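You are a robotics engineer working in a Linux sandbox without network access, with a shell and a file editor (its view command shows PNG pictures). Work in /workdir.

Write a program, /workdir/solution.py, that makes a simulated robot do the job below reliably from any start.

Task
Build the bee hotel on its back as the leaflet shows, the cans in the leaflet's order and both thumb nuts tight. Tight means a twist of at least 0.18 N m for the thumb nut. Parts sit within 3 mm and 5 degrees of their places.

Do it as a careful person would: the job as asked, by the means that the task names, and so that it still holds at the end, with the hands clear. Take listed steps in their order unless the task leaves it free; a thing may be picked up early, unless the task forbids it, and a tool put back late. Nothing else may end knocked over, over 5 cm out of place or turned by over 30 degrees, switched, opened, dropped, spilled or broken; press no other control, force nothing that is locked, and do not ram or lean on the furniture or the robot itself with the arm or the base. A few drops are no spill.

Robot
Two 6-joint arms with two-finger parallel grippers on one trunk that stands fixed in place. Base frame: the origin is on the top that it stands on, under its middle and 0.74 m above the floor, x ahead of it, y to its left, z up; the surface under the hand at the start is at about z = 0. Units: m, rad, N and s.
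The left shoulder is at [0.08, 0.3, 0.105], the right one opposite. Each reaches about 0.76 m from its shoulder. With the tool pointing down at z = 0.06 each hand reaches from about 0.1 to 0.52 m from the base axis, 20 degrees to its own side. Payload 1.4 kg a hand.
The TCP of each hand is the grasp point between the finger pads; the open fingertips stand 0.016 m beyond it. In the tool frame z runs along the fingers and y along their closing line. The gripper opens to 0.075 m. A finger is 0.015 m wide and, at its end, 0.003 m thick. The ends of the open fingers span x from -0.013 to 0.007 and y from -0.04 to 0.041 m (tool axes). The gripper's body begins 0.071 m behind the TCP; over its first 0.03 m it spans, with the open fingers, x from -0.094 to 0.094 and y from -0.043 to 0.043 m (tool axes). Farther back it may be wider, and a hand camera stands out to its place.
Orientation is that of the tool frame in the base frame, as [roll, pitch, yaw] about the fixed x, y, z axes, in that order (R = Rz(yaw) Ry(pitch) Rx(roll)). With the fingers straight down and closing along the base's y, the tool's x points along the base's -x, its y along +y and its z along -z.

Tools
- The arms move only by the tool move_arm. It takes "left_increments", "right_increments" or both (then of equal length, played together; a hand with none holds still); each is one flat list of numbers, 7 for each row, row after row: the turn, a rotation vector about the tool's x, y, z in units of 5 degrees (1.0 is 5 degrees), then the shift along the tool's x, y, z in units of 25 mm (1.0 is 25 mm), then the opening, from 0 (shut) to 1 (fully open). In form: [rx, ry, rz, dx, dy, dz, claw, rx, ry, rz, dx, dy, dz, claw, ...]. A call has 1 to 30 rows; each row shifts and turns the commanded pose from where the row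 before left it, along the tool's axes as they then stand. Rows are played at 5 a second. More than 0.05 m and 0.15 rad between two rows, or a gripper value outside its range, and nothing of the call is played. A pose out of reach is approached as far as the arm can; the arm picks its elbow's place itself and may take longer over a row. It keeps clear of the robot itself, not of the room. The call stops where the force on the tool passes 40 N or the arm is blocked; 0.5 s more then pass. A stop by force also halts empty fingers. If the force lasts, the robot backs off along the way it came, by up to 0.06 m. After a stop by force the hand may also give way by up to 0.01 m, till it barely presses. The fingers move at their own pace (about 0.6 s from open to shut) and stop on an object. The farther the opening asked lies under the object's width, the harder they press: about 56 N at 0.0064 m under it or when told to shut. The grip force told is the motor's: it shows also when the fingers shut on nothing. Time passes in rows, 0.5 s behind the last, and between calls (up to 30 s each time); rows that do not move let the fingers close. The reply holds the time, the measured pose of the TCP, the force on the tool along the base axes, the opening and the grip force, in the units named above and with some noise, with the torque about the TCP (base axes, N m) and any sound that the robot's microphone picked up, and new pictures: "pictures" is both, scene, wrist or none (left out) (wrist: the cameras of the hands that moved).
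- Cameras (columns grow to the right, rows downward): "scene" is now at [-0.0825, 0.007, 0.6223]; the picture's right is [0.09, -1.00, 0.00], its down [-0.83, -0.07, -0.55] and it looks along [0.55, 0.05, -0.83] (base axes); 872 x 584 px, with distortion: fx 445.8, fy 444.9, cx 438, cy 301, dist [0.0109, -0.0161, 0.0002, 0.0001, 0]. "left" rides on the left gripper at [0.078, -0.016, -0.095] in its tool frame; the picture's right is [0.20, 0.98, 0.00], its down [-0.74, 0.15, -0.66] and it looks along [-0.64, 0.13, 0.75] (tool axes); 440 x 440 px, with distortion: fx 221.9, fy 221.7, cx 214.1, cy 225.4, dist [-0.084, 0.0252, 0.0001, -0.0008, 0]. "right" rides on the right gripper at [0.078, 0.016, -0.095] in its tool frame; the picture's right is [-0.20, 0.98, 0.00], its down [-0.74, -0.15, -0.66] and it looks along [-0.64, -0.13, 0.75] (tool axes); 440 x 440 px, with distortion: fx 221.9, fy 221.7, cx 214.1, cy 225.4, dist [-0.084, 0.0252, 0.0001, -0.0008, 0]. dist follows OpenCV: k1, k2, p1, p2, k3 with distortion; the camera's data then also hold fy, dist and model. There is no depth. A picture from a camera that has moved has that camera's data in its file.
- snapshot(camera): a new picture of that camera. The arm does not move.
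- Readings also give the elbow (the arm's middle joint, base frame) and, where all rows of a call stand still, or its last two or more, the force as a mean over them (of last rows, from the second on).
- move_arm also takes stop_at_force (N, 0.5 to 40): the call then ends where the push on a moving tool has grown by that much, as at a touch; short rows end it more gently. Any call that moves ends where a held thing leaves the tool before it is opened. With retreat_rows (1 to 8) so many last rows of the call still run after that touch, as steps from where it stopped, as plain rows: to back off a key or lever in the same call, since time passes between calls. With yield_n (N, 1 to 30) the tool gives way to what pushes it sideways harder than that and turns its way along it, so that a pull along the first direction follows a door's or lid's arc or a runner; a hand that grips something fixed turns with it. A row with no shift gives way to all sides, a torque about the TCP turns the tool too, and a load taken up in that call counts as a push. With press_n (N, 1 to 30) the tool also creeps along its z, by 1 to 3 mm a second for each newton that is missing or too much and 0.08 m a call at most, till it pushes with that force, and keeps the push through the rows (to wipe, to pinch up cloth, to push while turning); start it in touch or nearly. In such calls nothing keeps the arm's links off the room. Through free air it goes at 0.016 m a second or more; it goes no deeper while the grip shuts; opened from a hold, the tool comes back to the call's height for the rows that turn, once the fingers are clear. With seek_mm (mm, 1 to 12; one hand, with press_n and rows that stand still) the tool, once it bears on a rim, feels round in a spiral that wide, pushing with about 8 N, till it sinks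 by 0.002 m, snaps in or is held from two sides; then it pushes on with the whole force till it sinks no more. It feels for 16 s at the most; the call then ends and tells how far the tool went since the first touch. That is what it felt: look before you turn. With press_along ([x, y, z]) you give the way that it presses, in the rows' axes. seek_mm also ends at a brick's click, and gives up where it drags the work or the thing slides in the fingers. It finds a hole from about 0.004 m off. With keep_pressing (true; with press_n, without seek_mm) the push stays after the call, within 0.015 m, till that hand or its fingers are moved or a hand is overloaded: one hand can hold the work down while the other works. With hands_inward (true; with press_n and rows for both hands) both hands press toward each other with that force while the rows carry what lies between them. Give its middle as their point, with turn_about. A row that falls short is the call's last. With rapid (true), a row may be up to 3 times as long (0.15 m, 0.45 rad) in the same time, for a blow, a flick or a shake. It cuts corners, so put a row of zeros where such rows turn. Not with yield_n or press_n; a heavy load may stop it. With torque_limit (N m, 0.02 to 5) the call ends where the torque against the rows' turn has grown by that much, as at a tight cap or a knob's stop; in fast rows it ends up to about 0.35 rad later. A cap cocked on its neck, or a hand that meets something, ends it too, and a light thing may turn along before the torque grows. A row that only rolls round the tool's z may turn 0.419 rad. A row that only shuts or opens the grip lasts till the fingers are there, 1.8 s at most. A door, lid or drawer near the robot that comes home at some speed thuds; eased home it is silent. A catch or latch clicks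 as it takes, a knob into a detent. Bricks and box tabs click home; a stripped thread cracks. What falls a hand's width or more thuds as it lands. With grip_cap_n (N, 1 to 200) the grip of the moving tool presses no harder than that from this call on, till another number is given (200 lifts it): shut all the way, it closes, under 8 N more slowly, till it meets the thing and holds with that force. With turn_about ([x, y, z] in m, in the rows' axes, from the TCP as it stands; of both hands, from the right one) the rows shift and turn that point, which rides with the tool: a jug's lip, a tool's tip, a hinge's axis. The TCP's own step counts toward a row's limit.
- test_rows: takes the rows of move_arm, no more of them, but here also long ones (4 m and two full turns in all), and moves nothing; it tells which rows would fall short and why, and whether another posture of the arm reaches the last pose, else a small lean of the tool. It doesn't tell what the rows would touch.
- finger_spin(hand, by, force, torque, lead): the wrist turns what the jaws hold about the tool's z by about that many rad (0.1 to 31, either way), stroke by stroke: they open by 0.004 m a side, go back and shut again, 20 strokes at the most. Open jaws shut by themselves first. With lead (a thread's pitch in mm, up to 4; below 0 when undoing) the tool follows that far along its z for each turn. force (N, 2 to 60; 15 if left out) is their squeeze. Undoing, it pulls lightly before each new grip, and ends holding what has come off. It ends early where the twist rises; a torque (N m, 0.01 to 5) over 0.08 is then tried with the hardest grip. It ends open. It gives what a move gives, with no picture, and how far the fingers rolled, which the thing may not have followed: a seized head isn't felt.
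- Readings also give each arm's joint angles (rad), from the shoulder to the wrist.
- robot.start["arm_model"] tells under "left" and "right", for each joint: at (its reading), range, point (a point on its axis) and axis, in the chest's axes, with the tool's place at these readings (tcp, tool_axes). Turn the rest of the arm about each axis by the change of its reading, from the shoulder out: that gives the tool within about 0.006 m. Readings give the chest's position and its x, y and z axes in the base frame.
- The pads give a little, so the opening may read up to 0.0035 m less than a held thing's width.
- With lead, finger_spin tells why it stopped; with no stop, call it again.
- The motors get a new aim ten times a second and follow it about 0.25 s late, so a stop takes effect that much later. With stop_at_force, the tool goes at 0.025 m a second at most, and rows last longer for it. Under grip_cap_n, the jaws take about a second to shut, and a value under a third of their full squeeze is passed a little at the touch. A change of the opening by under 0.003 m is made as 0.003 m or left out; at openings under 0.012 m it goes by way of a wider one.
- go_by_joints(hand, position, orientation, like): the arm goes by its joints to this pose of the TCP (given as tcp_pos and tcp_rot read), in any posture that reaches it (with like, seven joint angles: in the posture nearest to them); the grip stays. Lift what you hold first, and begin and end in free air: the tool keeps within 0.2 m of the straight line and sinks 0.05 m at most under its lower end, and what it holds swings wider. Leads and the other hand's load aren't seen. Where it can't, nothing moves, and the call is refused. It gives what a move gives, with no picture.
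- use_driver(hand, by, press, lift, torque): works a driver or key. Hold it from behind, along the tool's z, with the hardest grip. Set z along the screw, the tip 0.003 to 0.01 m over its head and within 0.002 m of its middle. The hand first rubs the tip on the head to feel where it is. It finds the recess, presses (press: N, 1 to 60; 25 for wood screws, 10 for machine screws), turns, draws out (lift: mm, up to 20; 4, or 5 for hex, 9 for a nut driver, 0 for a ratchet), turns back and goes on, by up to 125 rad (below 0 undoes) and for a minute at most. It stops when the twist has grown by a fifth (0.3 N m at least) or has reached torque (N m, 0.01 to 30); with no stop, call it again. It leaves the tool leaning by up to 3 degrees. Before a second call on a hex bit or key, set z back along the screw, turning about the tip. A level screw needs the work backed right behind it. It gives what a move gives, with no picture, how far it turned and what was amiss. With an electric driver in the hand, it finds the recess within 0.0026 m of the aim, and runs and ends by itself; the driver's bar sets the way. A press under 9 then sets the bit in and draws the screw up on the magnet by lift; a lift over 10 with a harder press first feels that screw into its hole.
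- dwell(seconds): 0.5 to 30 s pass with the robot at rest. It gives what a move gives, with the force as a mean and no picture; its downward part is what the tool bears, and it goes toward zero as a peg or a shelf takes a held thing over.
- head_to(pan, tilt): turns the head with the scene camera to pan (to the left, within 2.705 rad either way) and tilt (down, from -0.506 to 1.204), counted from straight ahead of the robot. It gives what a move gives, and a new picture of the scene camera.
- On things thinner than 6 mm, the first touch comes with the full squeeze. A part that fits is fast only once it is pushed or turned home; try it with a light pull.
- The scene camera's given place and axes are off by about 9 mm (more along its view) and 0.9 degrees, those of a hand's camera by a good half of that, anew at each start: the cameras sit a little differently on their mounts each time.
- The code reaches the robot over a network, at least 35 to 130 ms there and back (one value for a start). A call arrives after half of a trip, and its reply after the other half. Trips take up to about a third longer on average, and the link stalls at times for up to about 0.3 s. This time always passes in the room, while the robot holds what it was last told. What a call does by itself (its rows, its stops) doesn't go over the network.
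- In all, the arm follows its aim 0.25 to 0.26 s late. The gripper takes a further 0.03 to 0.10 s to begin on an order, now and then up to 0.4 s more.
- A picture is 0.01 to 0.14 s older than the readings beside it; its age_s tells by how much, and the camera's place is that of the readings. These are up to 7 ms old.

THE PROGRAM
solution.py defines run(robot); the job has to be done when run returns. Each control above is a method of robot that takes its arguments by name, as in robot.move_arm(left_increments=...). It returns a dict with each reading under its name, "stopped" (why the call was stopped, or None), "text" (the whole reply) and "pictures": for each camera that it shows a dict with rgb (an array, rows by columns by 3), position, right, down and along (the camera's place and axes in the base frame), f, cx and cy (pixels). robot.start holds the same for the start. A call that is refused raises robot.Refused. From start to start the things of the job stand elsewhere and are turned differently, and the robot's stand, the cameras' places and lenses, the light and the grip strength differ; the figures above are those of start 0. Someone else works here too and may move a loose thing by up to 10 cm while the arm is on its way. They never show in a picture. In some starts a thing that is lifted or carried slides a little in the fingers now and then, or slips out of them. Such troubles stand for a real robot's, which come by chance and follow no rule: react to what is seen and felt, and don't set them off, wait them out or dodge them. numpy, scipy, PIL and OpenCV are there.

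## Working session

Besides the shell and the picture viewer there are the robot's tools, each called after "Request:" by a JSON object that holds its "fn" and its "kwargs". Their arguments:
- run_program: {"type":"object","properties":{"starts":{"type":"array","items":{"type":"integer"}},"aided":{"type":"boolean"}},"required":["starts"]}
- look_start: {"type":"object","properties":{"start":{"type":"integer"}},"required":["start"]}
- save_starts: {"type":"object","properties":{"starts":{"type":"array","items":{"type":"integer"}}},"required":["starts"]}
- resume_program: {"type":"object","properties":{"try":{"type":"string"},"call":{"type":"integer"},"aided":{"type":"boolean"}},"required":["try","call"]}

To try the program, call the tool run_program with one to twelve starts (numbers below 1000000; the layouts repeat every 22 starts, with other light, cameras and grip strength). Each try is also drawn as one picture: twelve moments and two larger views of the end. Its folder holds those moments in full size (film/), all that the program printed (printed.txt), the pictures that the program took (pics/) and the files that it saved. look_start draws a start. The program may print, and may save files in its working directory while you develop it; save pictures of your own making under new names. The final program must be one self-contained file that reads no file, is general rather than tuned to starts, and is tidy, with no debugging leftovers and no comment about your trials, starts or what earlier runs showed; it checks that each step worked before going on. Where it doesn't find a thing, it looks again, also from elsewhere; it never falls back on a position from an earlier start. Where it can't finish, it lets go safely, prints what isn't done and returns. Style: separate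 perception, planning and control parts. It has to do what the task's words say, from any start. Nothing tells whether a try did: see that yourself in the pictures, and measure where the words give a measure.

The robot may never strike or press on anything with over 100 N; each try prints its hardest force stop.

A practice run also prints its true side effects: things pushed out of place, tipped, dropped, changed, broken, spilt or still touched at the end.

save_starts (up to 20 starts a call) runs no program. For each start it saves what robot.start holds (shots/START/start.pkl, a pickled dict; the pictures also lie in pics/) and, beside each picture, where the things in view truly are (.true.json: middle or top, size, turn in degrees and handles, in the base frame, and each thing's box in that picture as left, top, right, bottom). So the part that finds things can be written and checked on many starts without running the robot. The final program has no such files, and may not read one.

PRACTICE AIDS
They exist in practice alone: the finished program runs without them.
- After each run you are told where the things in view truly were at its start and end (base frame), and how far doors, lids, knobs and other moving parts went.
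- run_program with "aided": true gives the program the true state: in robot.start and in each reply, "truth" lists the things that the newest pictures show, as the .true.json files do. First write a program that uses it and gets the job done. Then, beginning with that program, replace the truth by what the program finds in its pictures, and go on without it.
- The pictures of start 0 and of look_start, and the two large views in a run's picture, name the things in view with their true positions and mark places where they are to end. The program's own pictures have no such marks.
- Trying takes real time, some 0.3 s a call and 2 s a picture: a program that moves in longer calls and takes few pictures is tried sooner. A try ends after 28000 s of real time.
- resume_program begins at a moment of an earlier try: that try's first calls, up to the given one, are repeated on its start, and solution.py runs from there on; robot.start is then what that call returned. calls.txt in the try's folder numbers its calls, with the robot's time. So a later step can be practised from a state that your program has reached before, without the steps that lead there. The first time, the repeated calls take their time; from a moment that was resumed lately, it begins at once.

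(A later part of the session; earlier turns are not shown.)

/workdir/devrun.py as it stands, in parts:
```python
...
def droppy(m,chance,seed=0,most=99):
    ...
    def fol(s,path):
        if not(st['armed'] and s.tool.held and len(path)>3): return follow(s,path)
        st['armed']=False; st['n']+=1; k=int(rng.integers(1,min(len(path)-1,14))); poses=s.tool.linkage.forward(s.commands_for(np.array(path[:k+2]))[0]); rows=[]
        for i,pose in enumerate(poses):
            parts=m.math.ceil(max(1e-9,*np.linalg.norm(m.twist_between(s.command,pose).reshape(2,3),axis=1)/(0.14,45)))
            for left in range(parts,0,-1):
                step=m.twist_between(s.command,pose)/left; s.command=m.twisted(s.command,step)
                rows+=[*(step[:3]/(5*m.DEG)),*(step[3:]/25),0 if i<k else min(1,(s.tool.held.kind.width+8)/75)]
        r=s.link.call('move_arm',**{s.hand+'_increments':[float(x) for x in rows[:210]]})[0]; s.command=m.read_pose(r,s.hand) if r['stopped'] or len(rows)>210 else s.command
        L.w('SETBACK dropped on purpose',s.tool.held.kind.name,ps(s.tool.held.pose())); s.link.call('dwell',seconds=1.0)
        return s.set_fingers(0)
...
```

Request:
{"fn": "run_program", "kwargs": {"starts": [3,7,8,9]}}

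```text
start 3: the program ran to its end; ended at 2290 s after 1319 calls; force stops 0; side effects: bh nut1 is still touched; picture: runs/033_start3/film.png
truly, at the start (base frame, m): bee hotel frame middle [0.375, 0.11, 0.039], turned -90.0 degrees; divider board middle [0.426, 0.362, 0.031], turned -95.0 degrees; divider board middle [0.478, 0.358, 0.031], turned -95.0 degrees; cane block middle [0.317, 0.327, 0.031], turned -110.0 degrees; bamboo cane middle [0.284, -0.035, 0.042], turned -87.0 degrees; bamboo cane middle [0.326, -0.033, 0.042], turned -87.0 degrees; bamboo cane middle [0.286, -0.079, 0.042], turned -87.0 degrees; bamboo cane middle [0.328, -0.077, 0.042], turned -87.0 degrees; bamboo cane middle [0.288, -0.123, 0.042], turned -87.0 degrees; bamboo cane middle [0.33, -0.121, 0.042], turned -87.0 degrees; bamboo cane middle [0.29, -0.167, 0.042], turned -87.0 degrees; bamboo cane middle [0.332, -0.165, 0.042], turned -87.0 degrees; nesting can middle [0.144, 0.164, 0.036], turned 65.0 degrees; nesting can middle [0.176, 0.486, 0.036], turned -36.0 degrees; drilled log middle [0.205, -0.197, 0.027], turned -29.0 degrees; drilled cork middle [0.227, -0.036, 0.023], turned -86.0 degrees
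truly, at the end (base frame, m): bee hotel frame middle [0.375, 0.11, 0.039], turned -90.0 degrees; divider board middle [0.32, 0.11, 0.033], turned 90.0 degrees; cane block middle [0.353, 0.11, 0.041], turned 90.0 degrees; bamboo cane middle [0.245, -0.05, 0.008], turned 4.0 degrees; bamboo cane middle [0.366, 0.089, 0.068], turned -60.0 degrees; bamboo cane middle [0.286, -0.079, 0.042], turned -87.0 degrees; bamboo cane middle [0.328, -0.078, 0.042], turned -87.0 degrees; bamboo cane middle [0.365, 0.131, 0.068], turned -60.0 degrees; bamboo cane middle [0.34, 0.089, 0.068], turned -75.0 degrees; bamboo cane middle [0.338, 0.046, 0.068], turned -60.0 degrees; bamboo cane middle [0.365, 0.047, 0.068], turned -76.0 degrees; nesting can middle [0.288, 0.166, 0.046], turned 80.0 degrees; nesting can middle [0.287, 0.112, 0.046], turned -141.0 degrees; nesting can middle [0.287, 0.057, 0.046], turned 112.0 degrees; drilled log middle [0.42, 0.111, 0.053], turned 76.0 degrees; drilled cork middle [0.408, 0.056, 0.049], turned -3.0 degrees
stuck 405 no hand can bring the cane on its side to its place
stuck 1297 a roof is not to be found
Traceback (most recent call last):
  File "/workdir/runs/033_start3/all.py", line 2257, in look
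    self.hands.look_for(self.hand, self.anchors[0])
    ~~~~~~~~~~~~~~~~~~~^^^^^^^^^^^^^^^^^^^^^^^^^^^^
  File "/workdir/runs/033_start3/all.py", line 2178, in look_for
    self.world.lose(thing)
    ~~~~~~~~~~~~~~~^^^^^^^
  File "/workdir/runs/033_start3/all.py", line 1385, in lose
    self.things.remove(part)
    ~~~~~~~~~~~~~~~~~~^^^^^^
ValueError: list.remove(x): x not in list

calls 1319 clock 2290.4 real 1930 cpu 401

start 7: the program ran to its end; ended at 2396 s after 1372 calls; force stops 0; side effects: none; picture: runs/033_start7/film.png
truly, at the start (base frame, m): bee hotel frame middle [0.375, 0.21, 0.039], turned -90.0 degrees; divider board middle [0.382, 0.453, 0.031], turned -112.0 degrees; divider board middle [0.43, 0.433, 0.031], turned -112.0 degrees; cane block middle [0.256, 0.551, 0.031], turned 86.0 degrees; bamboo cane middle [0.297, 0.028, 0.042], turned -93.0 degrees; bamboo cane middle [0.339, 0.026, 0.042], turned -93.0 degrees; bamboo cane middle [0.295, -0.016, 0.042], turned -93.0 degrees; bamboo cane middle [0.337, -0.018, 0.042], turned -93.0 degrees; bamboo cane middle [0.293, -0.06, 0.042], turned -93.0 degrees; bamboo cane middle [0.335, -0.062, 0.042], turned -93.0 degrees; bamboo cane middle [0.29, -0.104, 0.042], turned -93.0 degrees; bamboo cane middle [0.332, -0.106, 0.042], turned -93.0 degrees; nesting can middle [0.169, 0.225, 0.036], turned 9.0 degrees; nesting can middle [0.4, 0.606, 0.036], turned -158.0 degrees; drilled log middle [0.131, 0.086, 0.027], turned 55.0 degrees; drilled cork middle [0.33, 0.081, 0.023], turned -76.0 degrees
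truly, at the end (base frame, m): bee hotel frame middle [0.375, 0.21, 0.039], turned -90.0 degrees; divider board middle [0.32, 0.21, 0.033], turned -90.0 degrees; cane block middle [0.352, 0.211, 0.041], turned -90.0 degrees; bamboo cane middle [0.365, 0.148, 0.068], turned -75.0 degrees; bamboo cane middle [0.366, 0.273, 0.068], turned -45.0 degrees; bamboo cane middle [0.34, 0.274, 0.068], turned -46.0 degrees; bamboo cane middle [0.365, 0.19, 0.068], turned -60.0 degrees; bamboo cane middle [0.339, 0.232, 0.068], turned -45.0 degrees; bamboo cane middle [0.366, 0.232, 0.068], turned -60.0 degrees; bamboo cane middle [0.338, 0.189, 0.068], turned -45.0 degrees; bamboo cane middle [0.338, 0.148, 0.068], turned -60.0 degrees; nesting can middle [0.288, 0.266, 0.046], turned -126.0 degrees; nesting can middle [0.288, 0.211, 0.046], turned 127.0 degrees; nesting can middle [0.287, 0.155, 0.046], turned 66.0 degrees; drilled log middle [0.421, 0.21, 0.053], turned 6.0 degrees; drilled cork middle [0.409, 0.264, 0.049], turned 14.0 degrees
stuck 1269 a roof is not to be found
stuck 1370 the fingers do not get down beside the thumb nut on its head
calls 1372 clock 2396.2 real 2038 cpu 415

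start 8: the program ran to its end; ended at 1473 s after 1033 calls; force stops 0; side effects: bh nut0 on the floor; picture: runs/033_start8/film.png
truly, at the start (base frame, m): bee hotel frame middle [0.357, 0.326, 0.039], turned 86.0 degrees; divider board middle [0.425, 0.588, 0.031], turned -92.0 degrees; divider board middle [0.477, 0.586, 0.031], turned -92.0 degrees; cane block middle [0.331, 0.542, 0.031], turned 111.0 degrees; bamboo cane middle [0.255, 0.146, 0.042], turned -90.0 degrees; bamboo cane middle [0.297, 0.146, 0.042], turned -90.0 degrees; bamboo cane middle [0.255, 0.102, 0.042], turned -90.0 degrees; bamboo cane middle [0.297, 0.102, 0.042], turned -90.0 degrees; bamboo cane middle [0.255, 0.058, 0.042], turned -90.0 degrees; bamboo cane middle [0.297, 0.058, 0.042], turned -90.0 degrees; bamboo cane middle [0.255, 0.014, 0.042], turned -90.0 degrees; bamboo cane middle [0.297, 0.014, 0.042], turned -90.0 degrees; nesting can middle [0.336, 0.728, 0.036], turned 27.0 degrees; nesting can middle [0.124, 0.702, 0.036], turned -18.0 degrees; nesting can middle [0.078, 0.49, 0.036], turned 113.0 degrees; drilled log middle [0.371, 0.106, 0.027], turned -106.0 degrees
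truly, at the end (base frame, m): bee hotel frame middle [0.348, 0.421, 0.039], turned 62.0 degrees; divider board middle [0.339, 0.427, 0.033], turned -118.0 degrees; divider board middle [0.477, 0.592, 0.031], turned -91.0 degrees; cane block middle [0.372, 0.41, 0.063], turned 62.0 degrees; bamboo cane middle [0.37, 0.379, 0.083], turned -82.0 degrees; bamboo cane middle [0.408, 0.45, 0.106], turned -84.0 degrees; bamboo cane middle [0.384, 0.462, 0.106], turned -83.0 degrees; bamboo cane middle [0.347, 0.391, 0.083], turned -74.0 degrees; bamboo cane middle [0.328, 0.355, 0.071], turned -67.0 degrees; bamboo cane middle [0.39, 0.414, 0.095], turned -83.0 degrees; bamboo cane middle [0.366, 0.427, 0.095], turned -65.0 degrees; bamboo cane middle [0.352, 0.343, 0.071], turned -100.0 degrees; nesting can middle [0.408, 0.359, 0.046], turned -62.0 degrees; nesting can middle [0.124, 0.702, 0.036], turned -18.0 degrees; nesting can middle [0.149, -0.038, 0.036], turned -52.0 degrees; drilled log middle [0.298, 0.439, 0.058], turned -35.0 degrees
stuck 142 no hand can bring the divider to its place
stuck 193 no hand can bring the block to its place
stuck 482 no hand can bring the yellow can to its place
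stuck 649 no hand can bring the red can to its place
stuck 1018 the frame has moved
calls 1033 clock 1473.1 real 1458 cpu 310

start 9: the program ran to its end; ended at 1825 s after 1170 calls; force stops 0; side effects: none; picture: runs/033_start9/film.png
truly, at the start (base frame, m): bee hotel frame middle [0.369, 0.15, 0.039], turned -78.0 degrees; divider board middle [0.444, 0.395, 0.031], turned -90.0 degrees; divider board middle [0.496, 0.395, 0.031], turned -90.0 degrees; cane block middle [0.36, 0.375, 0.031], turned -99.0 degrees; bamboo cane middle [0.234, -0.017, 0.042], turned -94.0 degrees; bamboo cane middle [0.276, -0.02, 0.042], turned -94.0 degrees; bamboo cane middle [0.231, -0.061, 0.042], turned -94.0 degrees; bamboo cane middle [0.273, -0.064, 0.042], turned -94.0 degrees; bamboo cane middle [0.228, -0.105, 0.042], turned -94.0 degrees; bamboo cane middle [0.27, -0.108, 0.042], turned -94.0 degrees; bamboo cane middle [0.225, -0.149, 0.042], turned -94.0 degrees; bamboo cane middle [0.267, -0.152, 0.042], turned -94.0 degrees; nesting can middle [0.236, 0.321, 0.036], turned -88.0 degrees; nesting can middle [0.215, 0.508, 0.036], turned -122.0 degrees; drilled log middle [0.379, -0.086, 0.027], turned 48.0 degrees; drilled cork middle [0.363, -0.149, 0.023], turned 37.0 degrees
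truly, at the end (base frame, m): bee hotel frame middle [0.369, 0.149, 0.039], turned -79.0 degrees; divider board middle [0.38, 0.151, 0.033], turned 101.0 degrees; divider board middle [0.315, 0.138, 0.033], turned 101.0 degrees; cane block middle [0.347, 0.145, 0.041], turned -79.0 degrees; bamboo cane middle [0.338, 0.122, 0.068], turned -20.0 degrees; bamboo cane middle [0.213, -0.061, 0.042], turned -71.0 degrees; bamboo cane middle [0.349, 0.21, 0.068], turned -49.0 degrees; bamboo cane middle [0.12, -0.11, 0.008], turned 32.0 degrees; bamboo cane middle [0.365, 0.127, 0.068], turned -19.0 degrees; bamboo cane middle [0.372, 0.086, 0.068], turned -50.0 degrees; bamboo cane middle [0.322, 0.205, 0.068], turned -49.0 degrees; bamboo cane middle [0.345, 0.081, 0.068], turned -67.0 degrees; nesting can middle [0.274, 0.187, 0.046], turned -166.0 degrees; nesting can middle [0.283, 0.134, 0.046], turned 159.0 degrees; nesting can middle [0.293, 0.08, 0.046], turned -2.0 degrees; drilled log middle [0.413, 0.159, 0.053], turned 89.0 degrees
stuck 621 the fingers have missed the cane
calls 1170 clock 1824.6 real 1504 cpu 218
```

```bash
cd /workdir && for s in 8 3; do echo "== $s"; python3 lg.py 033_start$s -s -q | sed 's/SETBACK/!/g; s/dropped on purpose/DROP/g; s/! the [a-z ]* has slipped out//g' | cut -c1-330; done
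```

```text
== 8
survey ['blue', 'yellow', 'red'] [] 
24 divider left 3.46 ! DROP divider (482.5 569.2 115.8 y-1.9 l7.9)  trace 1 side 0.98/0.91 (233.9 595.4 60.9 y-47.8 l42.1) side 0.98/0.74 (245.7 571.3 61.9 y-53.5 l52.2) divider 0.89/0.67 (386.7 595.6 61.0 y155.4 l40.1) confirm divider on its side [False, False] (233.9 595.4 60.9 y-47.8 l42.1) confirm divider on its end [False, 
106 divider left 1.29 D0.7 TT ! no hand can bring the divider to its place ! no hand can bring the divider to its place ! no hand can bring the divider to its place ! no hand can bring the divider to its place ! no hand can bring the divider to its place ! stuck no hand can bring the divider to its place 
144 block left 0.93 ! DROP block (381.3 355.4 84.0 y-0.0 l1.7)  trace 5 block 0.78/0.72 (392.2 344.3 35.4 y177.1 l17.3) side 0.78/0.57 (382.5 341.4 41.3 y-93.7 l16.5) end 0.77/0.35 (373.5 286.5 72.4 y27.5 l61.0) confirm block [True, True, True, True] (392.7 344.4 34.9 y176.9 l17.1) ! no hand can bring the block to its place ! no
385 cane left 2.82 D-0.4 FT 
414 blue can left 9.38 relay D-2.4 T 
438 blue can left 4.92 D-1.3 TT ! no hand can bring the yellow can to its place ! no hand can bring the yellow can to its place ! no hand can bring the yellow can to its place ! no hand can bring the yellow can to its place ! no hand can bring the yellow can to its place ! no hand can bring the yellow can to its place ! no hand 
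484 red can left 4.01 B-2.4/-2.4 B-2.6/-2.6 B-2.6/-2.6 B-2.9/-2.9 B-2.9/-2.9 B-2.8/-2.8 B-2.9/-2.9 B-3.0/-3.0 B-2.9/-2.9 B-2.2/-2.2 ! the red can does not go in D-2.1 T[-0.0 -0.0 -0.1 -0.4 -2.7 -0.1] ! no hand can bring the red can to its place ! no hand can bring the red can to its place ! no hand can bring the red can to its p
652 cork left 3.95 ! the fingers do not get down beside the cork 
661 cork left 5.37 B-0.1/-0.1 D-0.1 TT 
693 cork left 0.70 B-0.1/-0.1 D0.1 TT 
727 log left 2.81 STOP('stopped in row 7 (left hand): the held thing left the tool; the comma)  adopt log (352.9 100.7 0.0 y0.0 l0.0) merit 0.46 confirm log [True, True, True, True] (353.0 100.5 0.0 y0.0 l0.0) 
812 thumb nut left 0.39 on -0.01 0.32 pull -0.20 1.64 TTT 
841 thumb nut left 0.12 call move_arm {'left_increments': 14} {'heard': 'thud'} [-1.6, -0.8, -1.5] [-0.02, -0.05, 0.02] 0.0346 ! DROP thumb nut (269.6 315.0 142.9 y19.8 l3.6) call dwell {'seconds': 1.0} {'heard': 'thud, thud'}  trace 5 nut 0.54/0.69 (265.7 289.0 77.1 y73.7 l3.4) side 0.56/0.58 (273.0 281.2 78.9 y-43.8 l70.6) hea
885 thumb nut left 0.98 ! the frame has moved ! the frame has moved D2.3 T adopt divider (392.8 482.4 0.0 y145.0 l0.0) merit 0.08 
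923 thumb nut left 1.68 ! the frame has moved ! the frame has moved D-0.3 T 
960 thumb nut left 2.68 ! DROP thumb nut (360.7 210.5 127.8 y144.8 l2.0)  adopt thumb nut (368.0 154.5 0.0 y-0.0 l0.0) merit 0.44 confirm thumb nut [True, True, True, True] (367.8 154.2 0.1 y-0.0 l0.0) 
991 thumb nut left 4.39 ! the frame has moved ! the frame has moved ! stuck the frame has moved D-0.6 T
== 3
survey ['blue', 'yellow', 'red'] [] 
24 divider left 0.37 call move_arm {'left_increments': 20} {'heard': 'thud'} [-0.5, 0.2, -0.6] [-0.04, 0.0, 0.04] 0.0161 ! DROP divider (412.6 222.8 115.7 y76.0 l4.5)  confirm divider [True, True, True, True] (405.9 251.2 -0.0 y99.0 l0.0) 
55 divider left 4.81 D2.1 TT[0.1 -0.1 0.1 -0.4 -0.0 2.8] 
115 block left 0.75 call move_arm {'left_increments': 17} {'heard': 'thud'} [-2.1, 0.2, -1.9] [0.05, 0.02, 0.03] 0.0637 ! DROP block (318.5 268.7 101.1 y98.0 l0.8)  adopt block (306.2 284.4 0.0 y109.1 l0.0) merit 0.40 confirm block [True, True, True, True] (306.7 284.1 -0.0 y109.0 l0.0) 
238 cane left 1.31 B-0.2/-0.2 D0.6 TTT 
302 cane left 1.09 B0.1/0.1 D1.1 TTT 
341 cane left 1.01 ! DROP cane (298.2 -38.7 97.9 y5.6 l8.8)  trace 5 side 0.69/0.61 (240.5 -48.9 -1.1 y94.7 l1.9) cane 0.56/0.48 (365.3 47.9 94.0 y10.7 l58.1) side 0.63/0.44 (333.8 83.4 111.1 y16.4 l45.9) confirm cane on its side [True, True, True, True] (241.3 -48.5 -0.1 y94.5 l0.0) ! no hand can bring the cane on its side to i
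437 yellow can left 4.09 ! DROP yellow can (302.2 397.8 58.3 y-38.6 l0.9)  adopt yellow can on its side (360.4 464.3 0.0 y25.3 l0.0) merit 0.66 confirm yellow can on its side [True, True] (359.7 463.5 0.0 y25.3 l0.0) 
462 yellow can on its side left 9.63 relay D-0.9 T 
513 yellow can left 3.98 D0.3 TT[0.5 -0.1 -0.2 -2.6 -0.2 -0.8] 
552 red can left 3.77 STOP('stopped in row 7 (left hand): the held thing left the tool; the comma)  adopt red can on its side (238.3 418.5 0.0 y48.4 l0.0) merit 0.50 confirm red can on its side [False, True, True] (239.6 421.6 -0.1 y47.1 l0.0) 
581 red can on its side left 7.48 D-2.4 T[0.0 -0.0 -0.1 3.8 0.3 -0.2] 
641 cork left 0.55 D-0.1 TT adopt cane on its side (242.0 -49.2 0.0 y98.0 l0.0) merit 0.01 
666 cork left 0.07 D-1.0 TT adopt cane on its side (240.0 -49.0 0.0 y95.0 l0.0) merit 0.01 
720 roof right 5.07 relay D0.9 T 
745 roof left 1.16 ! DROP roof (387.2 -21.4 142.8 y0.1 l2.0)  adopt rack (304.8 -99.2 0.0 y2.7 l0.0) merit 0.23 adopt cane on its side (254.7 -20.4 0.0 y95.9 l0.0) merit 0.10 trace 5 roof 0.70/0.28 (353.6 -79.5 79.4 y65.9 l73.9) roof 0.80/0.28 (359.0 -94.4 52.0 y62.8 l73.5) roof 0.76/0.25 (349.0 -90.2 49.1 y56.0 l58.3) ! a roof 
1299 thumb nut right 1.95
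```

```bash
cd /workdir && ls runs/033_start8/ov | grep "_t" | tr '\n' ' '; ls runs/033_start3/ov | grep "_t.*scene" | tr '\n' ' '; python3 lg.py 033_start8 24 106 "sightings" | grep -v "settle\|call" | cut -c1-200 | head -50
```

```text
052_t0scene.jpg 077_t0left.jpg 077_t1left.jpg 077_t2scene.jpg 178_t0left.jpg 178_t1left.jpg 178_t2right.jpg 178_t3right.jpg 178_t4scene.jpg 875_t0left.jpg 875_t1left.jpg 875_t2right.jpg 875_t3right.jpg 875_t4scene.jpg 1053_t4scene.jpg 1141_t4scene.jpg 1230_t4scene.jpg 381_t4scene.jpg 782_t4scene.jpg 869_t4scene.jpg 957_t4scene.jpg 
24 plan divider left 3.46 direct 
27 pick divider left [True, True] (477.3 586.9 8.1 y-1.5 l0.2) pitch 24.00 
30 pick divider left [True, True] (477.2 587.3 8.1 y-1.5 l0.3) pitch 24.00 
33 width 6.90 
35 held [True, True] (0.1 -20.4 49.5 y-90.1 l156.3) 
35 place divider (411.4 323.1 9.7 y176.5 l0.0) clear 46.00 
36 SETBACK dropped on purpose divider (482.5 569.2 115.8 y-1.9 l7.9) 
38 SETBACK the divider has slipped out 
39 sightings scene stand 0.33/0.26@422,468 0.35/0.24@471,460 0.31/0.23@470,444 
42 sightings scene divider 0.54/0.36@295,512 
42 sightings scene divider on its end 0.68/0.23@143,255 0.78/0.05@285,501 
42 sightings scene divider on its side 0.49/0.29@450,701 0.50/0.25@508,614 0.53/0.20@533,635 
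44 sightings scene divider 0.47/0.44@286,392 0.46/0.30@296,457 0.47/0.29@301,499 
44 sightings scene divider on its end 0.66/0.35@151,237 0.46/0.29@299,455 0.48/0.22@304,448 
44 sightings scene divider on its side 0.38/0.64@453,510 0.36/0.21@507,489 0.36/0.18@523,464 
46 sightings scene divider 0.53/0.41@276,554 0.54/0.39@467,513 
46 sightings scene divider on its end 0.57/0.19@282,504 0.62/0.18@152,246 
46 sightings scene divider on its side 0.53/0.25@540,627 0.48/0.22@507,620 0.44/0.19@490,677 
52 trace 1 side 0.98/0.91 (233.9 595.4 60.9 y-47.8 l42.1) side 0.98/0.74 (245.7 571.3 61.9 y-53.5 l52.2) divider 0.89/0.67 (386.7 595.6 61.0 y155.4 l40.1) 
56 confirm divider on its side [False, False] (233.9 595.4 60.9 y-47.8 l42.1) 
58 sightings left divider 0.57/0.22@457,502 
58 sightings left divider on its end 0.53/0.52@354,440 
58 sightings left divider on its side 0.48/0.32@502,639 0.44/0.32@528,753 0.44/0.24@501,601 
58 adopt divider on its end (354.1 440.2 0.0 y140.9 l0.0) merit 0.14 
63 confirm divider on its end [False, False] (353.2 437.4 -0.0 y138.4 l0.0) 
63 SETBACK a divider is not to be found 
67 sightings scene divider 0.55/0.36@301,513 0.52/0.29@471,662 
67 sightings scene divider on its end 0.71/0.26@142,256 0.77/0.12@284,507 
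67 sightings scene divider on its side 0.50/0.33@448,690 0.48/0.25@512,610 0.53/0.21@534,633 
69 sightings scene divider 0.44/0.40@508,580 0.46/0.25@297,501 0.44/0.24@415,483 
69 sightings scene divider on its end 0.55/0.36@280,391 0.60/0.32@150,237 0.51/0.28@271,411 
69 sightings scene divider on its side 0.36/0.39@495,460 0.35/0.23@506,491 0.34/0.19@430,430 
71 sightings scene divider 0.53/0.43@276,554 
71 sightings scene divider on its end 0.67/0.16@147,251 
71 sightings scene divider on its side 0.47/0.25@500,626 0.49/0.25@537,647 0.50/0.24@537,614 
77 trace 3 side 0.88/0.44 (479.2 617.2 33.9 y-97.8 l51.5) divider 0.74/0.40 (507.4 591.7 6.2 y178.5 l33.1) side 0.79/0.39 (494.1 664.0 27.0 y-107.8 l65.7) 
81 confirm divider on its side [True, False] (477.5 612.7 33.5 y-98.0 l49.7) 
83 sightings left divider 0.54/0.25@452,507 
83 sightings left divider on its end 0.51/0.31@335,444 
83 sightings left divider on its side 0.46/0.41@500,651 0.40/0.29@532,706 0.43/0.27@529,766 
84 sightings scene divider 0.44/0.48@377,227 0.47/0.31@217,318 0.40/0.04@442,453 
84 sightings scene divider on its end 0.44/0.33@269,574 0.44/0.27@279,585 0.43/0.13@224,847 
86 sightings left divider 0.61/0.77@305,540 0.50/0.42@533,579 0.53/0.35@512,541 
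86 sightings left divider on its end 0.61/0.19@309,438 0.62/0.18@307,456 0.75/0.16@305,464 
86 sightings left divider on its side 0.43/0.35@508,525 0.47/0.30@552,579 0.43/0.29@470,523 
87 sightings scene divider 0.49/0.32@399,484 0.49/0.28@317,445 0.48/0.21@422,493 
87 sightings scene divider on its end 0.63/0.27@277,413 0.85/0.24@271,404 0.69/0.20@270,413 
87 sightings scene divider on its side 0.38/0.38@457,513 0.39/0.27@484,543 0.40/0.23@540,623 
89 sightings left divider 0.62/0.42@308,528 0.52/0.32@284,581 0.51/0.30@477,643 
```

```bash
cd /workdir && python3 - <<'E'
import cv2; from mont import mont
d='runs/033_start8/ov/'
a=cv2.imread(d+'077_t2scene.jpg')[100:700,100:900]
b=[cv2.resize(cv2.imread(d+f),(600,600)) for f in('077_t0left.jpg','077_t1left.jpg')]
import numpy as np
cv2.imwrite('tmp/a.png',np.hstack([a,*b]))
E
```

```text
(no output)
```

View /workdir/tmp/a.png

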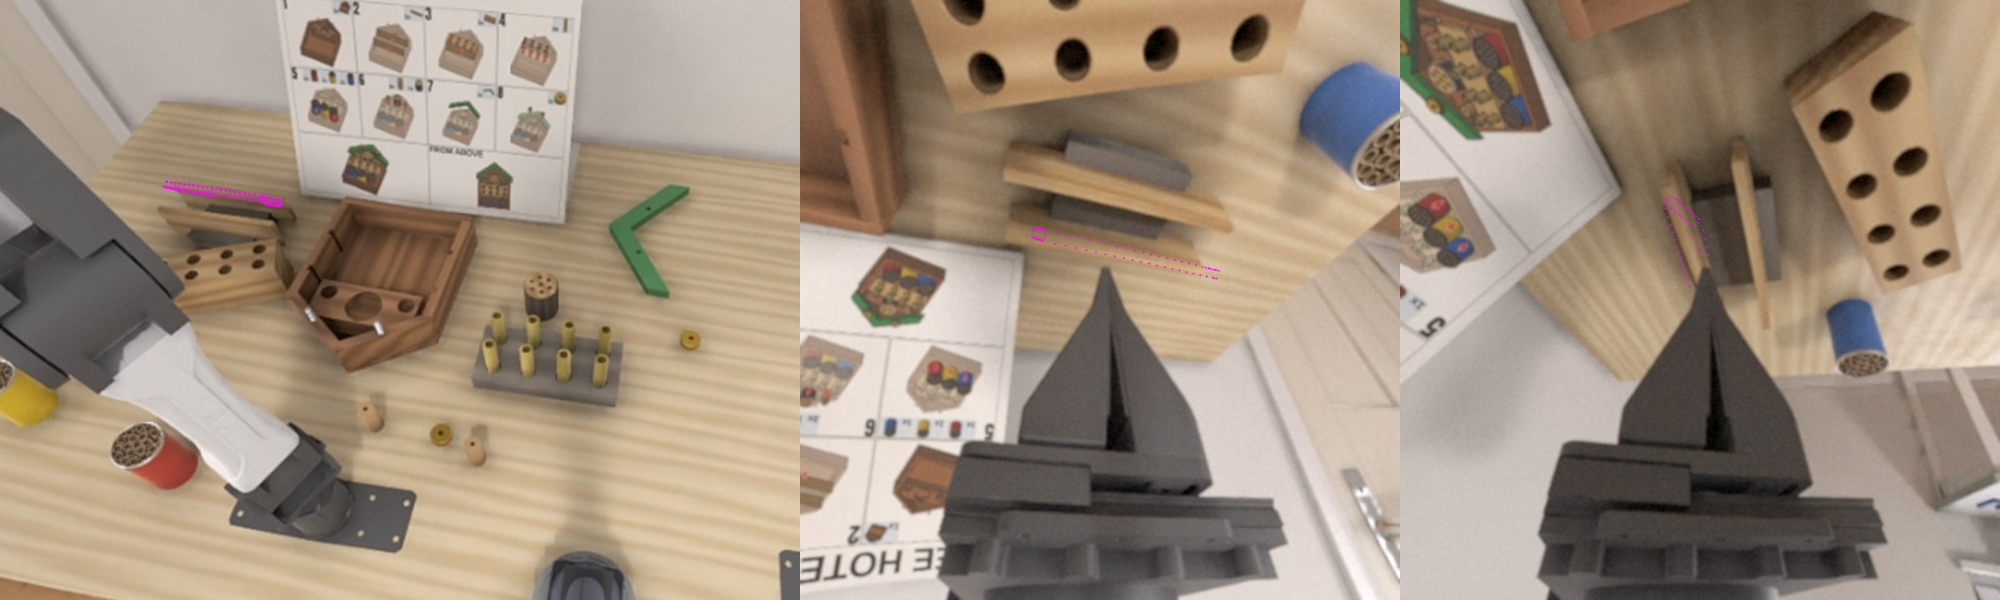

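```bash
cd /workdir && for s in 7 9; do echo "== $s"; python3 lg.py 033_start$s -s -q | sed 's/SETBACK/!/g; s/dropped on purpose/DROP/g; s/! the [a-z ]* has slipped out//g; s/call [a-z_]* {[^}]*} {.heard.: .\([a-z, ]*\).}[-0-9 .,[]*\] [-0-9 .,[]*\] [0-9.]*/\1/g; s/True/T/g; s/False/F/g' | grep "!\|STOP" | cut -c1-300; done; python3 - <<'E'
import cv2; from mont import mont
import numpy as np
ims=[cv2.imread('runs/'+f) for f in('033_start8/ov/178_t4scene.jpg','033_start8/ov/875_t4scene.jpg','033_start3/ov/782_t4scene.jpg','033_start3/ov/381_t4scene.jpg')]
cv2.imwrite('tmp/a.png',np.vstack([np.hstack([ims[0][200:650,200:900],ims[1][200:650,200:900]]),np.hstack([ims[2][200:650,450:1150],ims[3][200:650,450:1150]])]))
E
```

```text
== 7
33 divider left 0.30 ! DROP divider (393.7 333.6 111.0 y79.7 l4.1)  trace 5 side 0.57/0.81 (350.8 386.6 30.8 y23.1 l22.3) end 0.59/0.73 (270.9 354.4 8.9 y-71.4 l73.3) divider 0.57/0.73 (342.1 408.3 29.0 y-19.6 l75.7) confirm divider on its side [T, T, T, T] (352.2 384.8 28.1 y23.2 l31.0) 
195 block left 1.74 ! DROP block (302.4 486.0 54.0 y-41.7 l1.0)  adopt block (287.5 512.1 0.0 y148.5 l0.0) merit 0.46 confirm block [T, T] (286.9 511.9 0.1 y148.4 l0.0) 
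603 log left 2.00 ! DROP log (368.0 137.2 145.0 y46.4 l12.9)  adopt log on its side (503.7 19.5 0.0 y17.1 l0.0) merit 0.41 confirm log on its side [T, T, T, T] (504.3 19.4 -0.1 y17.4 l0.0) 
710 roof left 1.20 thud ! DROP roof (387.1 -33.8 138.9 y16.2 l7.0)  trace 5 roof 0.74/0.39 (355.8 -77.1 53.8 y32.2 l52.8) roof 0.74/0.35 (378.2 -71.4 56.0 y33.2 l50.2) roof 0.76/0.32 (350.3 -13.4 54.2 y98.6 l62.0) ! a roof is not to be found trace 5 roof 0.75/0.41 (355.4 -78.1 53.5 y30.1 l52.9) roof
1271 thumb nut right 1.33 thud ! DROP thumb nut (386.7 -100.0 144.3 y10.9 l5.0)  adopt thumb nut on its head (375.2 -55.9 0.0 y0.0 l0.0) merit 0.13 confirm thumb nut on its head [None, None, T, T] (375.4 -55.8 0.1 y0.0 l0.0) 
1304 thumb nut on its head right 12.65 ! the fingers do not get down beside the thumb nut on its head 
1316 thumb nut on its head left 14.21 ! the fingers do not get down beside the thumb nut on its head 
1327 thumb nut on its head left 16.27 relay ! the fingers do not get down beside the thumb nut on its head 
1336 thumb nut on its head left 16.49 adopt thumb nut on its head (375.5 -55.9 0.0 y0.0 l0.0) merit 0.17 ! the thumb nut on its head has moved 
1344 thumb nut on its head right 17.13 relay ! the fingers do not get down beside the thumb nut on its head 
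1352 thumb nut on its head right 17.83 ! the fingers do not get down beside the thumb nut on its head 
1362 thumb nut on its head right 18.36 ! the fingers do not get down beside the thumb nut on its head ! stuck the fingers do not get down beside the thumb nut on its head
== 9
24 divider left 1.24 ! DROP divider (433.9 247.5 102.6 y-72.8 l3.4)  confirm divider [F, F] (533.0 348.1 -0.0 y137.0 l0.0) trace 5 end 0.71/0.63 (535.4 352.4 21.8 y41.2 l69.7) divider 0.65/0.46 (341.9 370.0 67.2 y86.1 l89.3) divider 0.69/0.36 (446.9 273.2 42.8 y127.3 l21.0) confirm divider on its en
159 block left 0.88 ! DROP block (362.6 376.3 57.5 y171.1 l1.0)  adopt block (356.3 375.0 0.0 y170.8 l0.0) merit 0.48 confirm block [T, T, T, T] (356.5 375.1 0.0 y170.7 l0.0) 
331 cane left 0.86 ! DROP cane (306.4 88.8 134.3 y-162.9 l1.3)  adopt cane on its side (326.5 -56.6 0.0 y104.8 l0.0) merit 0.11 confirm cane on its side [None, None, T, T] (323.5 -52.3 -0.0 y105.2 l0.0) 
455 cane left 1.36 ! the rack has moved 
464 cane left 1.74 adopt rack (200.2 -87.8 0.0 y19.1 l0.0) merit 0.06 ! the rack has moved 
496 cane left 1.62 ! the fingers have missed the cane 
507 cane left 3.27 ! the fingers have missed the cane 
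517 cane left 3.92 ! the fingers have missed the cane 
527 cane right 4.60 ! the fingers have missed the cane 
541 cane left 5.57 ! the fingers have missed the cane 
554 cane right 5.84 ! the fingers have missed the cane 
567 cane left 2.64 ! the fingers have missed the cane 
580 cane left 3.41 ! the fingers have missed the cane 
590 cane right 4.51 ! the fingers have missed the cane 
603 cane left 5.01 ! there is no room round the cane 
610 cane right 5.82 relay ! the fingers have missed the cane ! stuck the fingers have missed the cane 
624 blue can left 2.15 ! DROP blue can (274.8 187.5 71.6 y-3.9 l0.5)  trace 5 side 0.75/0.77 (252.5 184.9 49.5 y-169.0 l39.6) can 0.74/0.77 (296.7 193.8 46.3 y13.1 l50.4) side 0.71/0.76 (252.2 186.7 49.6 y-168.9 l39.6) confirm blue can on its side [T, T, T, T] (251.8 185.4 50.0 y-169.5 l39.8) 
750 red can left 5.81 ! DROP red can (354.9 467.1 48.9 y-12.3 l2.5)  adopt red can on its side (384.2 545.4 0.0 y37.8 l0.0) merit 0.37 confirm red can on its side [T, T] (384.0 545.5 0.0 y38.0 l0.0) 
965 roof right 4.19 ! DROP roof (545.6 -169.0 95.1 y-8.0 l3.9)  adopt roof (521.1 -223.2 0.0 y-13.7 l0.0) merit 0.43 confirm roof [T, T, T, T] (521.2 -223.1 0.0 y-13.6 l0.0) 
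1102 thumb nut left 0.11 ! DROP thumb nut (182.4 93.0 72.4 y107.3 l0.4)  adopt thumb nut (171.8 95.1 0.0 y-0.0 l0.0) merit 0.58 confirm thumb nut [T, T, T, T] (171.4 95.1 0.2 y-0.0 l0.0) 
```

View /workdir/tmp/a.png

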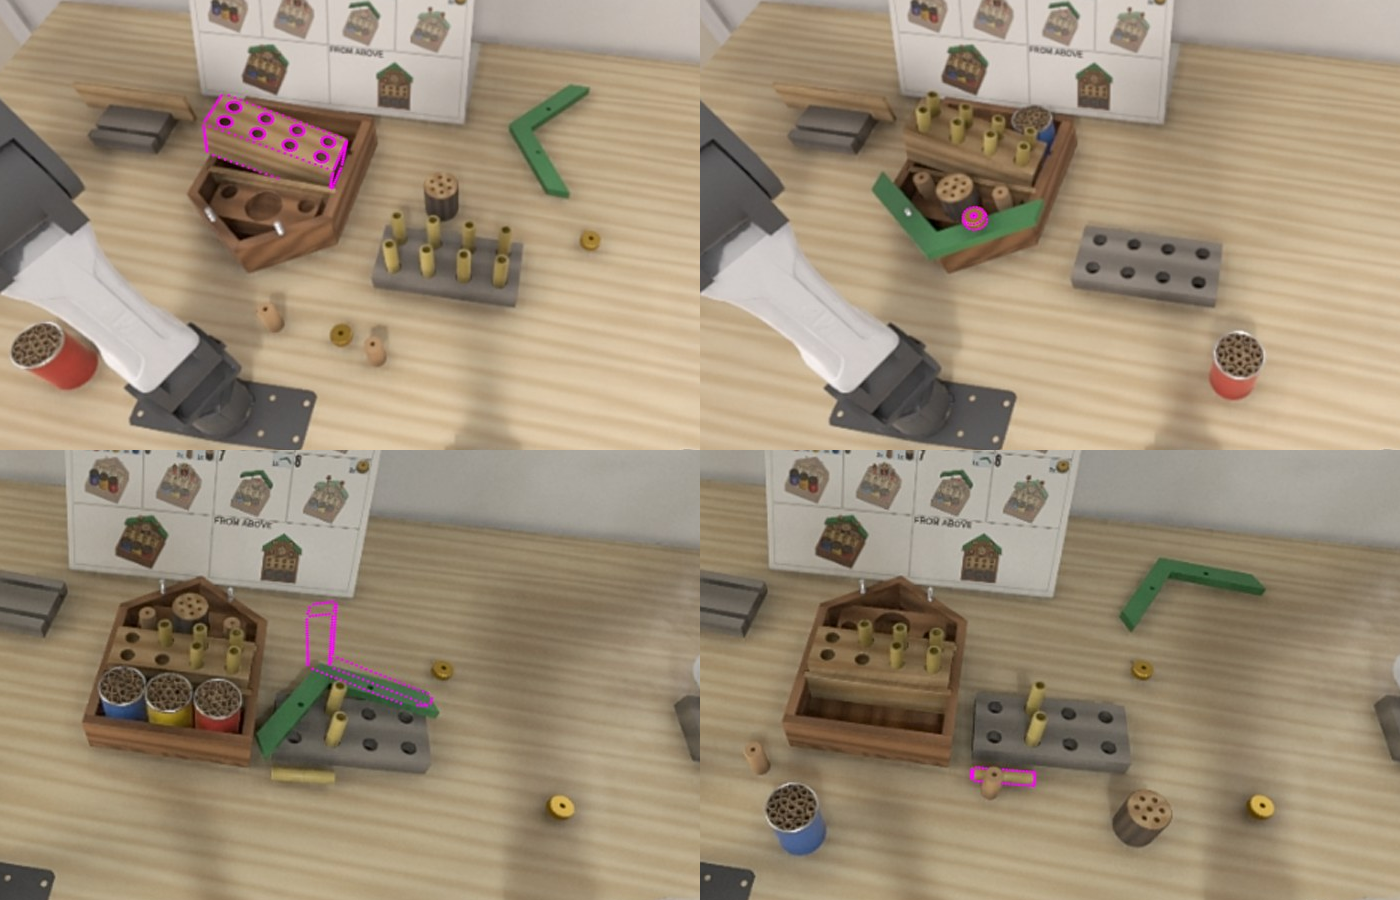

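```bash
cd /workdir && python3 lg.py 033_start9 455 507 "see.*(rack|cane)|sightings" | grep -v "settle\|call" | cut -c1-170 | head -60; ls runs/033_start9/ov | awk -F_ '$1>=450 && $1<=507' | tr '\n' ' '
```

```text
455 see scene rack 0.11 s0 n113 [-0.00 0.00 -0.00 | -0.0 -0.0 -0.0] 
455 see scene rack 0.22 s6 n136 [0.00 -0.00 2.71 | -8.0 2.3 0.0] loose 1 
455 sightings scene rack 0.51/0.46@199,-87 0.51/0.30@217,-131 0.36/0.23@135,-133 
455 plan cane left 1.36 direct 
458 see left rack 0.09 s0 n91 [-0.05 -0.06 -0.03 | 0.4 -0.2 -0.2] 
458 see left rack 0.15 s1 n92 [0.19 0.14 -1.08 | -1.5 1.4 0.8] loose 1 
458 see left rack 0.15 s0 n92 [0.16 0.09 -1.26 | -1.8 1.7 0.5] loose 3 
458 see left cane 0.13 s0 n46 [-0.01 0.02 -0.00 | -0.0 -0.0 -0.0] 
458 see left cane 0.18 s1 n46 [0.80 -0.91 0.03 | -1.1 0.2 -0.1] loose 1 
458 see left cane 0.18 s0 n46 [1.13 -1.02 0.01 | -1.0 0.2 -0.1] loose 3 
458 pick cane left [False, False] (227.6 -104.4 5.9 y175.7 l0.0) pitch 12.00 
459 sightings left rack 0.40/0.37@153,-23 0.41/0.29@150,-89 
460 sightings scene rack 0.48/0.40@230,-150 0.53/0.37@219,-133 0.47/0.35@229,-167 
463 sightings scene rack 0.51/0.46@199,-87 0.51/0.31@219,-133 0.36/0.27@207,-129 
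463 SETBACK the rack has moved 
464 see scene rack 0.10 s0 n113 [-0.00 0.00 -0.00 | 0.0 -0.0 -0.0] 
464 see scene rack 0.24 s6 n136 [0.00 -0.00 2.86 | -8.0 2.4 0.0] loose 1 
464 sightings scene rack 0.51/0.45@199,-87 0.51/0.30@217,-132 0.35/0.26@150,-98 
464 plan cane left 1.74 direct 
467 see left rack 0.14 s0 n48 [0.05 0.02 -0.01 | -0.1 0.2 0.2] 
467 see left rack 0.23 s10 n51 [-0.79 -0.62 -0.11 | 13.4 -8.0 -0.7] loose 1 
467 see left rack 0.24 s4 n57 [0.11 0.02 4.46 | 14.4 16.1 0.5] loose 3 
467 see left cane 0.05 s0 n46 [0.02 0.06 0.00 | 0.1 -0.1 0.0] 
467 see left cane 0.13 s2 n46 [-0.78 0.15 -0.05 | 2.0 -0.1 1.9] loose 1 
467 see left cane 0.30 s2 n44 [3.72 -1.12 0.03 | -0.1 -4.8 -2.2] loose 3 
467 pick cane left [False, False] (227.6 -104.4 5.9 y175.7 l0.0) pitch 12.00 
468 sightings left rack 0.51/0.55@200,-87 0.46/0.29@229,-127 0.47/0.27@190,-185 
468 adopt rack (200.2 -87.8 0.0 y19.1 l0.0) merit 0.06 
468 SETBACK the rack has moved 
470 see scene rack 0.26 s1 n123 [0.00 -0.01 -0.16 | -0.6 1.2 -0.0] 
470 see scene rack 0.30 s7 n125 [-0.00 -0.01 -0.41 | -0.6 -11.0 0.0] loose 1 
470 sightings scene rack 0.50/0.45@199,-87 0.45/0.35@225,-174 0.43/0.31@231,-160 
470 plan cane left 1.81 direct 
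472 see left rack 0.54 s1 n33 [0.03 0.02 -0.30 | -0.8 -0.0 -0.2] 
472 see left rack 0.65 s4 n30 [0.59 -0.00 -0.33 | -0.8 10.8 0.1] loose 1 
472 see left rack 0.61 s0 n33 [0.08 0.02 -0.39 | -0.7 7.0 -0.2] loose 3 
472 see left cane 0.89 s0 n46 [-0.09 -0.12 -0.01 | -0.0 0.3 -0.3] 
472 pick cane left [True, True] (201.2 -157.2 5.8 y18.9 l0.1) pitch 18.00 
474 see left rack 0.56 s0 n36 [-0.01 -0.00 -0.10 | 0.0 0.1 0.2] 
474 see left rack 0.59 s4 n37 [-0.59 0.02 -0.29 | 0.1 -10.2 0.0] loose 1 
474 see left rack 0.56 s0 n35 [-0.08 0.01 -0.15 | 0.1 3.6 0.2] loose 3 
474 see left cane 0.88 s0 n46 [-0.02 -0.03 0.00 | 0.1 -0.3 -0.0] 
474 pick cane left [True, True] (201.3 -157.2 5.7 y18.8 l0.1) pitch 18.00 
477 width 14.40 
479 see left rack 0.54 s0 n35 [0.02 0.03 -0.00 | -0.3 0.0 -0.2] 
479 see left rack 0.59 s4 n39 [-0.59 0.05 -0.17 | -0.2 -10.6 -0.5] loose 1 
479 see left rack 0.58 s0 n36 [0.03 0.02 0.00 | -0.2 3.4 -0.2] loose 3 
479 see left cane 0.85 s1 n52 [-0.09 -0.32 0.03 | 0.5 -0.7 0.2] 
479 held [True, True] (-0.1 3.2 73.4 y90.2 l162.1) 
479 place cane (365.3 128.1 31.9 y-168.7 l0.3) clear 40.00 
481 see left cane 0.72 s0 n49 [0.02 -0.09 0.01 | 0.0 0.2 0.1] 
483 see left cane 0.76 s0 n48 [0.01 -0.01 0.00 | -0.0 0.2 0.1] 
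485 enter 0.19 0.43 
486 enter 0.33 1.57 
487 enter 0.48 -0.79 
488 enter 0.44 -1.15 
489 enter 0.25 0.92 
491 down 0.01 0.01 
495 see left cane 0.88 s0 n33 [0.12 0.06 -0.01 | -0.4 -0.2 0.1] 
454_left.jpg 455_scene.jpg 458_left.jpg 464_scene.jpg 467_left.jpg 468_left.jpg 470_scene.jpg 472_left.jpg 474_left.jpg 479_left.jpg 481_left.jpg 483_left.jpg 495_left.jpg 496_scene.jpg 499_left.jpg 501_left.jpg 507_scene.jpg 
```

```bash
cd /workdir && python3 lg.py 033_start9 496 507 "see.*(rack|cane)|sightings" | grep -v "settle\|call" | cut -c1-170 | head -20; python3 - <<'E'
import cv2; import numpy as np
d='runs/033_start9/ov/'
a=cv2.imread(d+'470_scene.jpg')[300:750,550:1100]; b=cv2.imread(d+'496_scene.jpg')[300:750,550:1100]; c=cv2.resize(cv2.imread(d+'499_left.jpg'),(450,450))
cv2.imwrite('tmp/a.png',np.hstack([a,b,c]))
E
```

```text
496 see scene rack 0.29 s0 n128 [0.00 -0.01 0.01 | -0.1 -0.0 -0.0] 
496 see scene rack 0.34 s8 n126 [-0.00 -0.01 -0.11 | -0.1 -11.4 0.0] loose 1 
496 sightings scene rack 0.45/0.38@199,-87 0.43/0.29@238,-72 0.42/0.29@150,-99 
496 plan cane left 1.62 direct 
499 see left rack 0.30 s0 n96 [0.01 -0.01 0.00 | 0.1 -0.0 -0.1] 
499 see left rack 0.35 s2 n96 [0.38 0.03 -0.02 | 0.1 6.7 0.1] loose 1 
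499 see left rack 0.82 s13 n86 [-0.23 -0.01 -0.07 | 0.1 -44.2 -0.0] loose 3 
499 see left cane 0.11 s0 n46 [-0.00 -0.02 0.00 | 0.0 0.0 0.0] 
499 see left cane 0.17 s5 n36 [-0.10 -1.86 -0.08 | -2.8 2.4 -2.2] loose 1 
499 see left cane 0.23 s5 n36 [4.05 -2.31 -0.04 | -2.6 -4.3 12.7] loose 3 
499 pick cane left [True, False] (226.7 -102.2 5.9 y18.8 l0.0) pitch 6.00 
501 see left rack 0.84 s0 n96 [-0.05 0.04 0.01 | -0.4 -0.1 0.2] 
501 see left cane 0.12 s0 n46 [-0.02 -0.00 0.00 | 0.0 0.0 -0.0] 
501 see left cane 0.14 s1 n46 [-0.01 -0.65 -0.03 | -0.9 -0.7 -0.4] loose 1 
501 see left cane 0.19 s10 n46 [5.06 -2.79 -0.02 | -3.3 -5.9 17.9] loose 3 
501 pick cane left [True, False] (226.6 -102.3 5.9 y18.9 l0.0) pitch 6.00 
504 width 0.00 
505 SETBACK the fingers have missed the cane 
507 see scene rack 0.86 s0 n104 [0.01 -0.01 -0.01 | -0.0 -0.0 0.0] 
```

View /workdir/tmp/a.png

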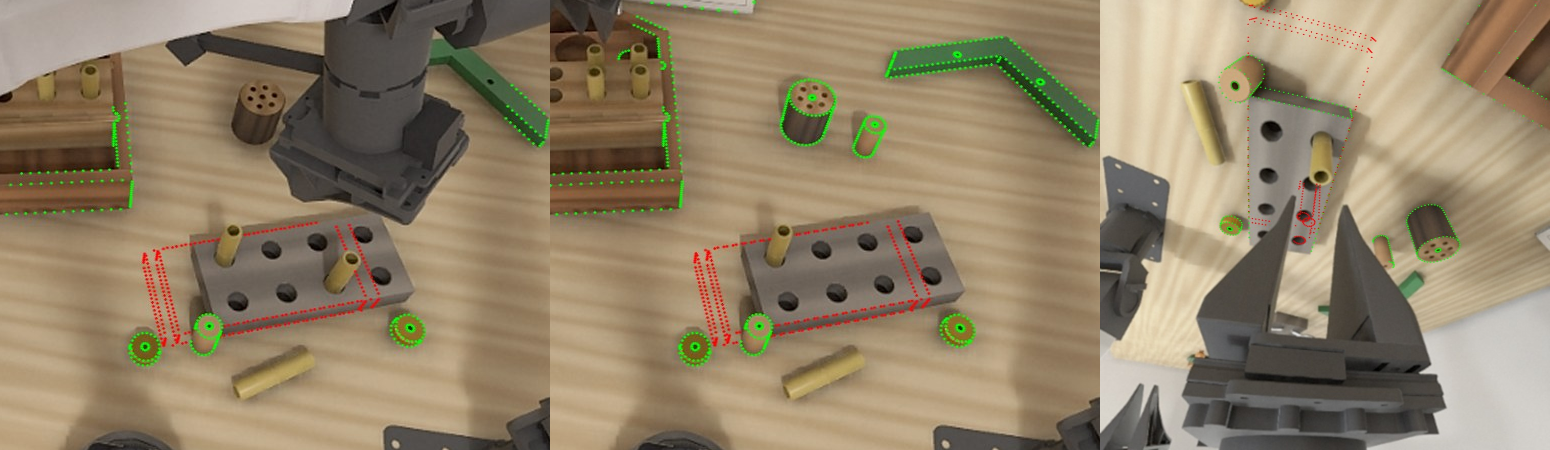

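```bash
cd /workdir && python3 lg.py 033_start9 355 456 "see scene rack|route" | grep -v "settle\|enter\|dwell\|grip_cap" | cut -c1-190 | head -50; ls runs/033_start9/ov | awk -F_ '$1>=355 && $1<=456' | grep scene | tr '\n' ' '
```

```text
355 route left 144.39 
357 route left 911.47 
359 route right 795.47 
362 route right 168.49 
364 confirm cane on its side [None, None, True, True] (323.5 -52.3 -0.0 y105.2 l0.0) 
364 plan cane on its side left 13.15 relay 
364 route right 765.32 
366 route left 987.06 
369 pick cane on its side left [True] (323.8 -52.4 0.0 y104.3 l0.0) pitch 12.00 
371 pick cane on its side left [True] (323.8 -52.4 0.0 y104.1 l0.0) pitch 12.00 
374 width 14.80 
376 held [True] (2.7 0.0 17.5 y0.2 l167.7) 
376 place cane on its side (170.0 120.0 0.0 y0.0 l0.0) clear 0.00 
376 route left 631.35 
382 down 0.19 0.26 
386 placed [True] [-0. -0. -0.08 -4.32 0.29 -0.01] 
387 see scene rack 0.76 s0 n113 [-0.00 0.01 0.00 | 0.0 -0.1 -0.0] 
387 plan cane on its side right 3.95 direct 
387 route left 904.58 
390 route right 1159.98 
393 pick cane on its side right [True] (174.3 119.5 -0.0 y180.0 l0.0) pitch 35.00 
395 pick cane on its side right [True] (174.4 119.5 0.0 y179.9 l0.0) pitch 35.00 
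399 width 14.40 
401 held [True] (29.3 -0.1 17.7 y0.2 l145.2) 
401 place cane (130.0 -120.0 0.0 y0.0 l0.0) clear 0.00 
401 route right 22700.96 
408 blocked 6.25 6.25 
410 see scene rack 0.09 s0 n81 [-0.00 0.00 -0.00 | 0.0 0.0 -0.0] 
410 see scene rack 0.21 s0 n81 [0.00 0.00 0.65 | 2.3 0.2 -0.0] loose 1 
412 blocked 6.95 6.95 
414 see scene rack 0.07 s0 n81 [-0.00 0.00 -0.00 | 0.0 -0.0 -0.0] 
414 see scene rack 0.19 s0 n81 [0.00 -0.00 0.27 | 2.5 1.0 -0.0] loose 1 
419 down 1.13 1.13 
423 placed [False] [ 0. -0. -0.09 2.95 1.45 -0. ] 
424 see scene rack 0.07 s0 n75 [-0.00 0.00 -0.00 | 0.0 0.0 -0.0] 
424 see scene rack 0.19 s1 n76 [0.00 -0.00 0.78 | 2.2 -1.8 -0.0] loose 1 
424 adopt cane (181.2 -76.3 0.0 y-0.0 l0.0) merit 0.50 
424 plan cane left 1.10 direct 
424 route right 624.04 
426 route left 1032.13 
429 pick cane left [True] (174.4 -76.6 0.0 y0.0 l0.0) pitch 6.00 
431 pick cane left [True] (174.4 -76.4 0.1 y0.0 l0.0) pitch 6.00 
434 width 14.80 
436 held [True] (-0.4 0.5 72.2 y105.3 l174.0) 
436 place cane (339.0 122.7 31.7 y-168.7 l0.3) clear 40.00 
436 route left 421.51 
450 down -4.09 -4.09 
454 placed [True, True, True] [-0.24 -0.03 -0.04 0.7 -1.81 -2.74] 
455 see scene rack 0.11 s0 n113 [-0.00 0.00 -0.00 | -0.0 -0.0 -0.0] 
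387_scene.jpg 410_scene.jpg 414_scene.jpg 424_scene.jpg 455_scene.jpg 
```

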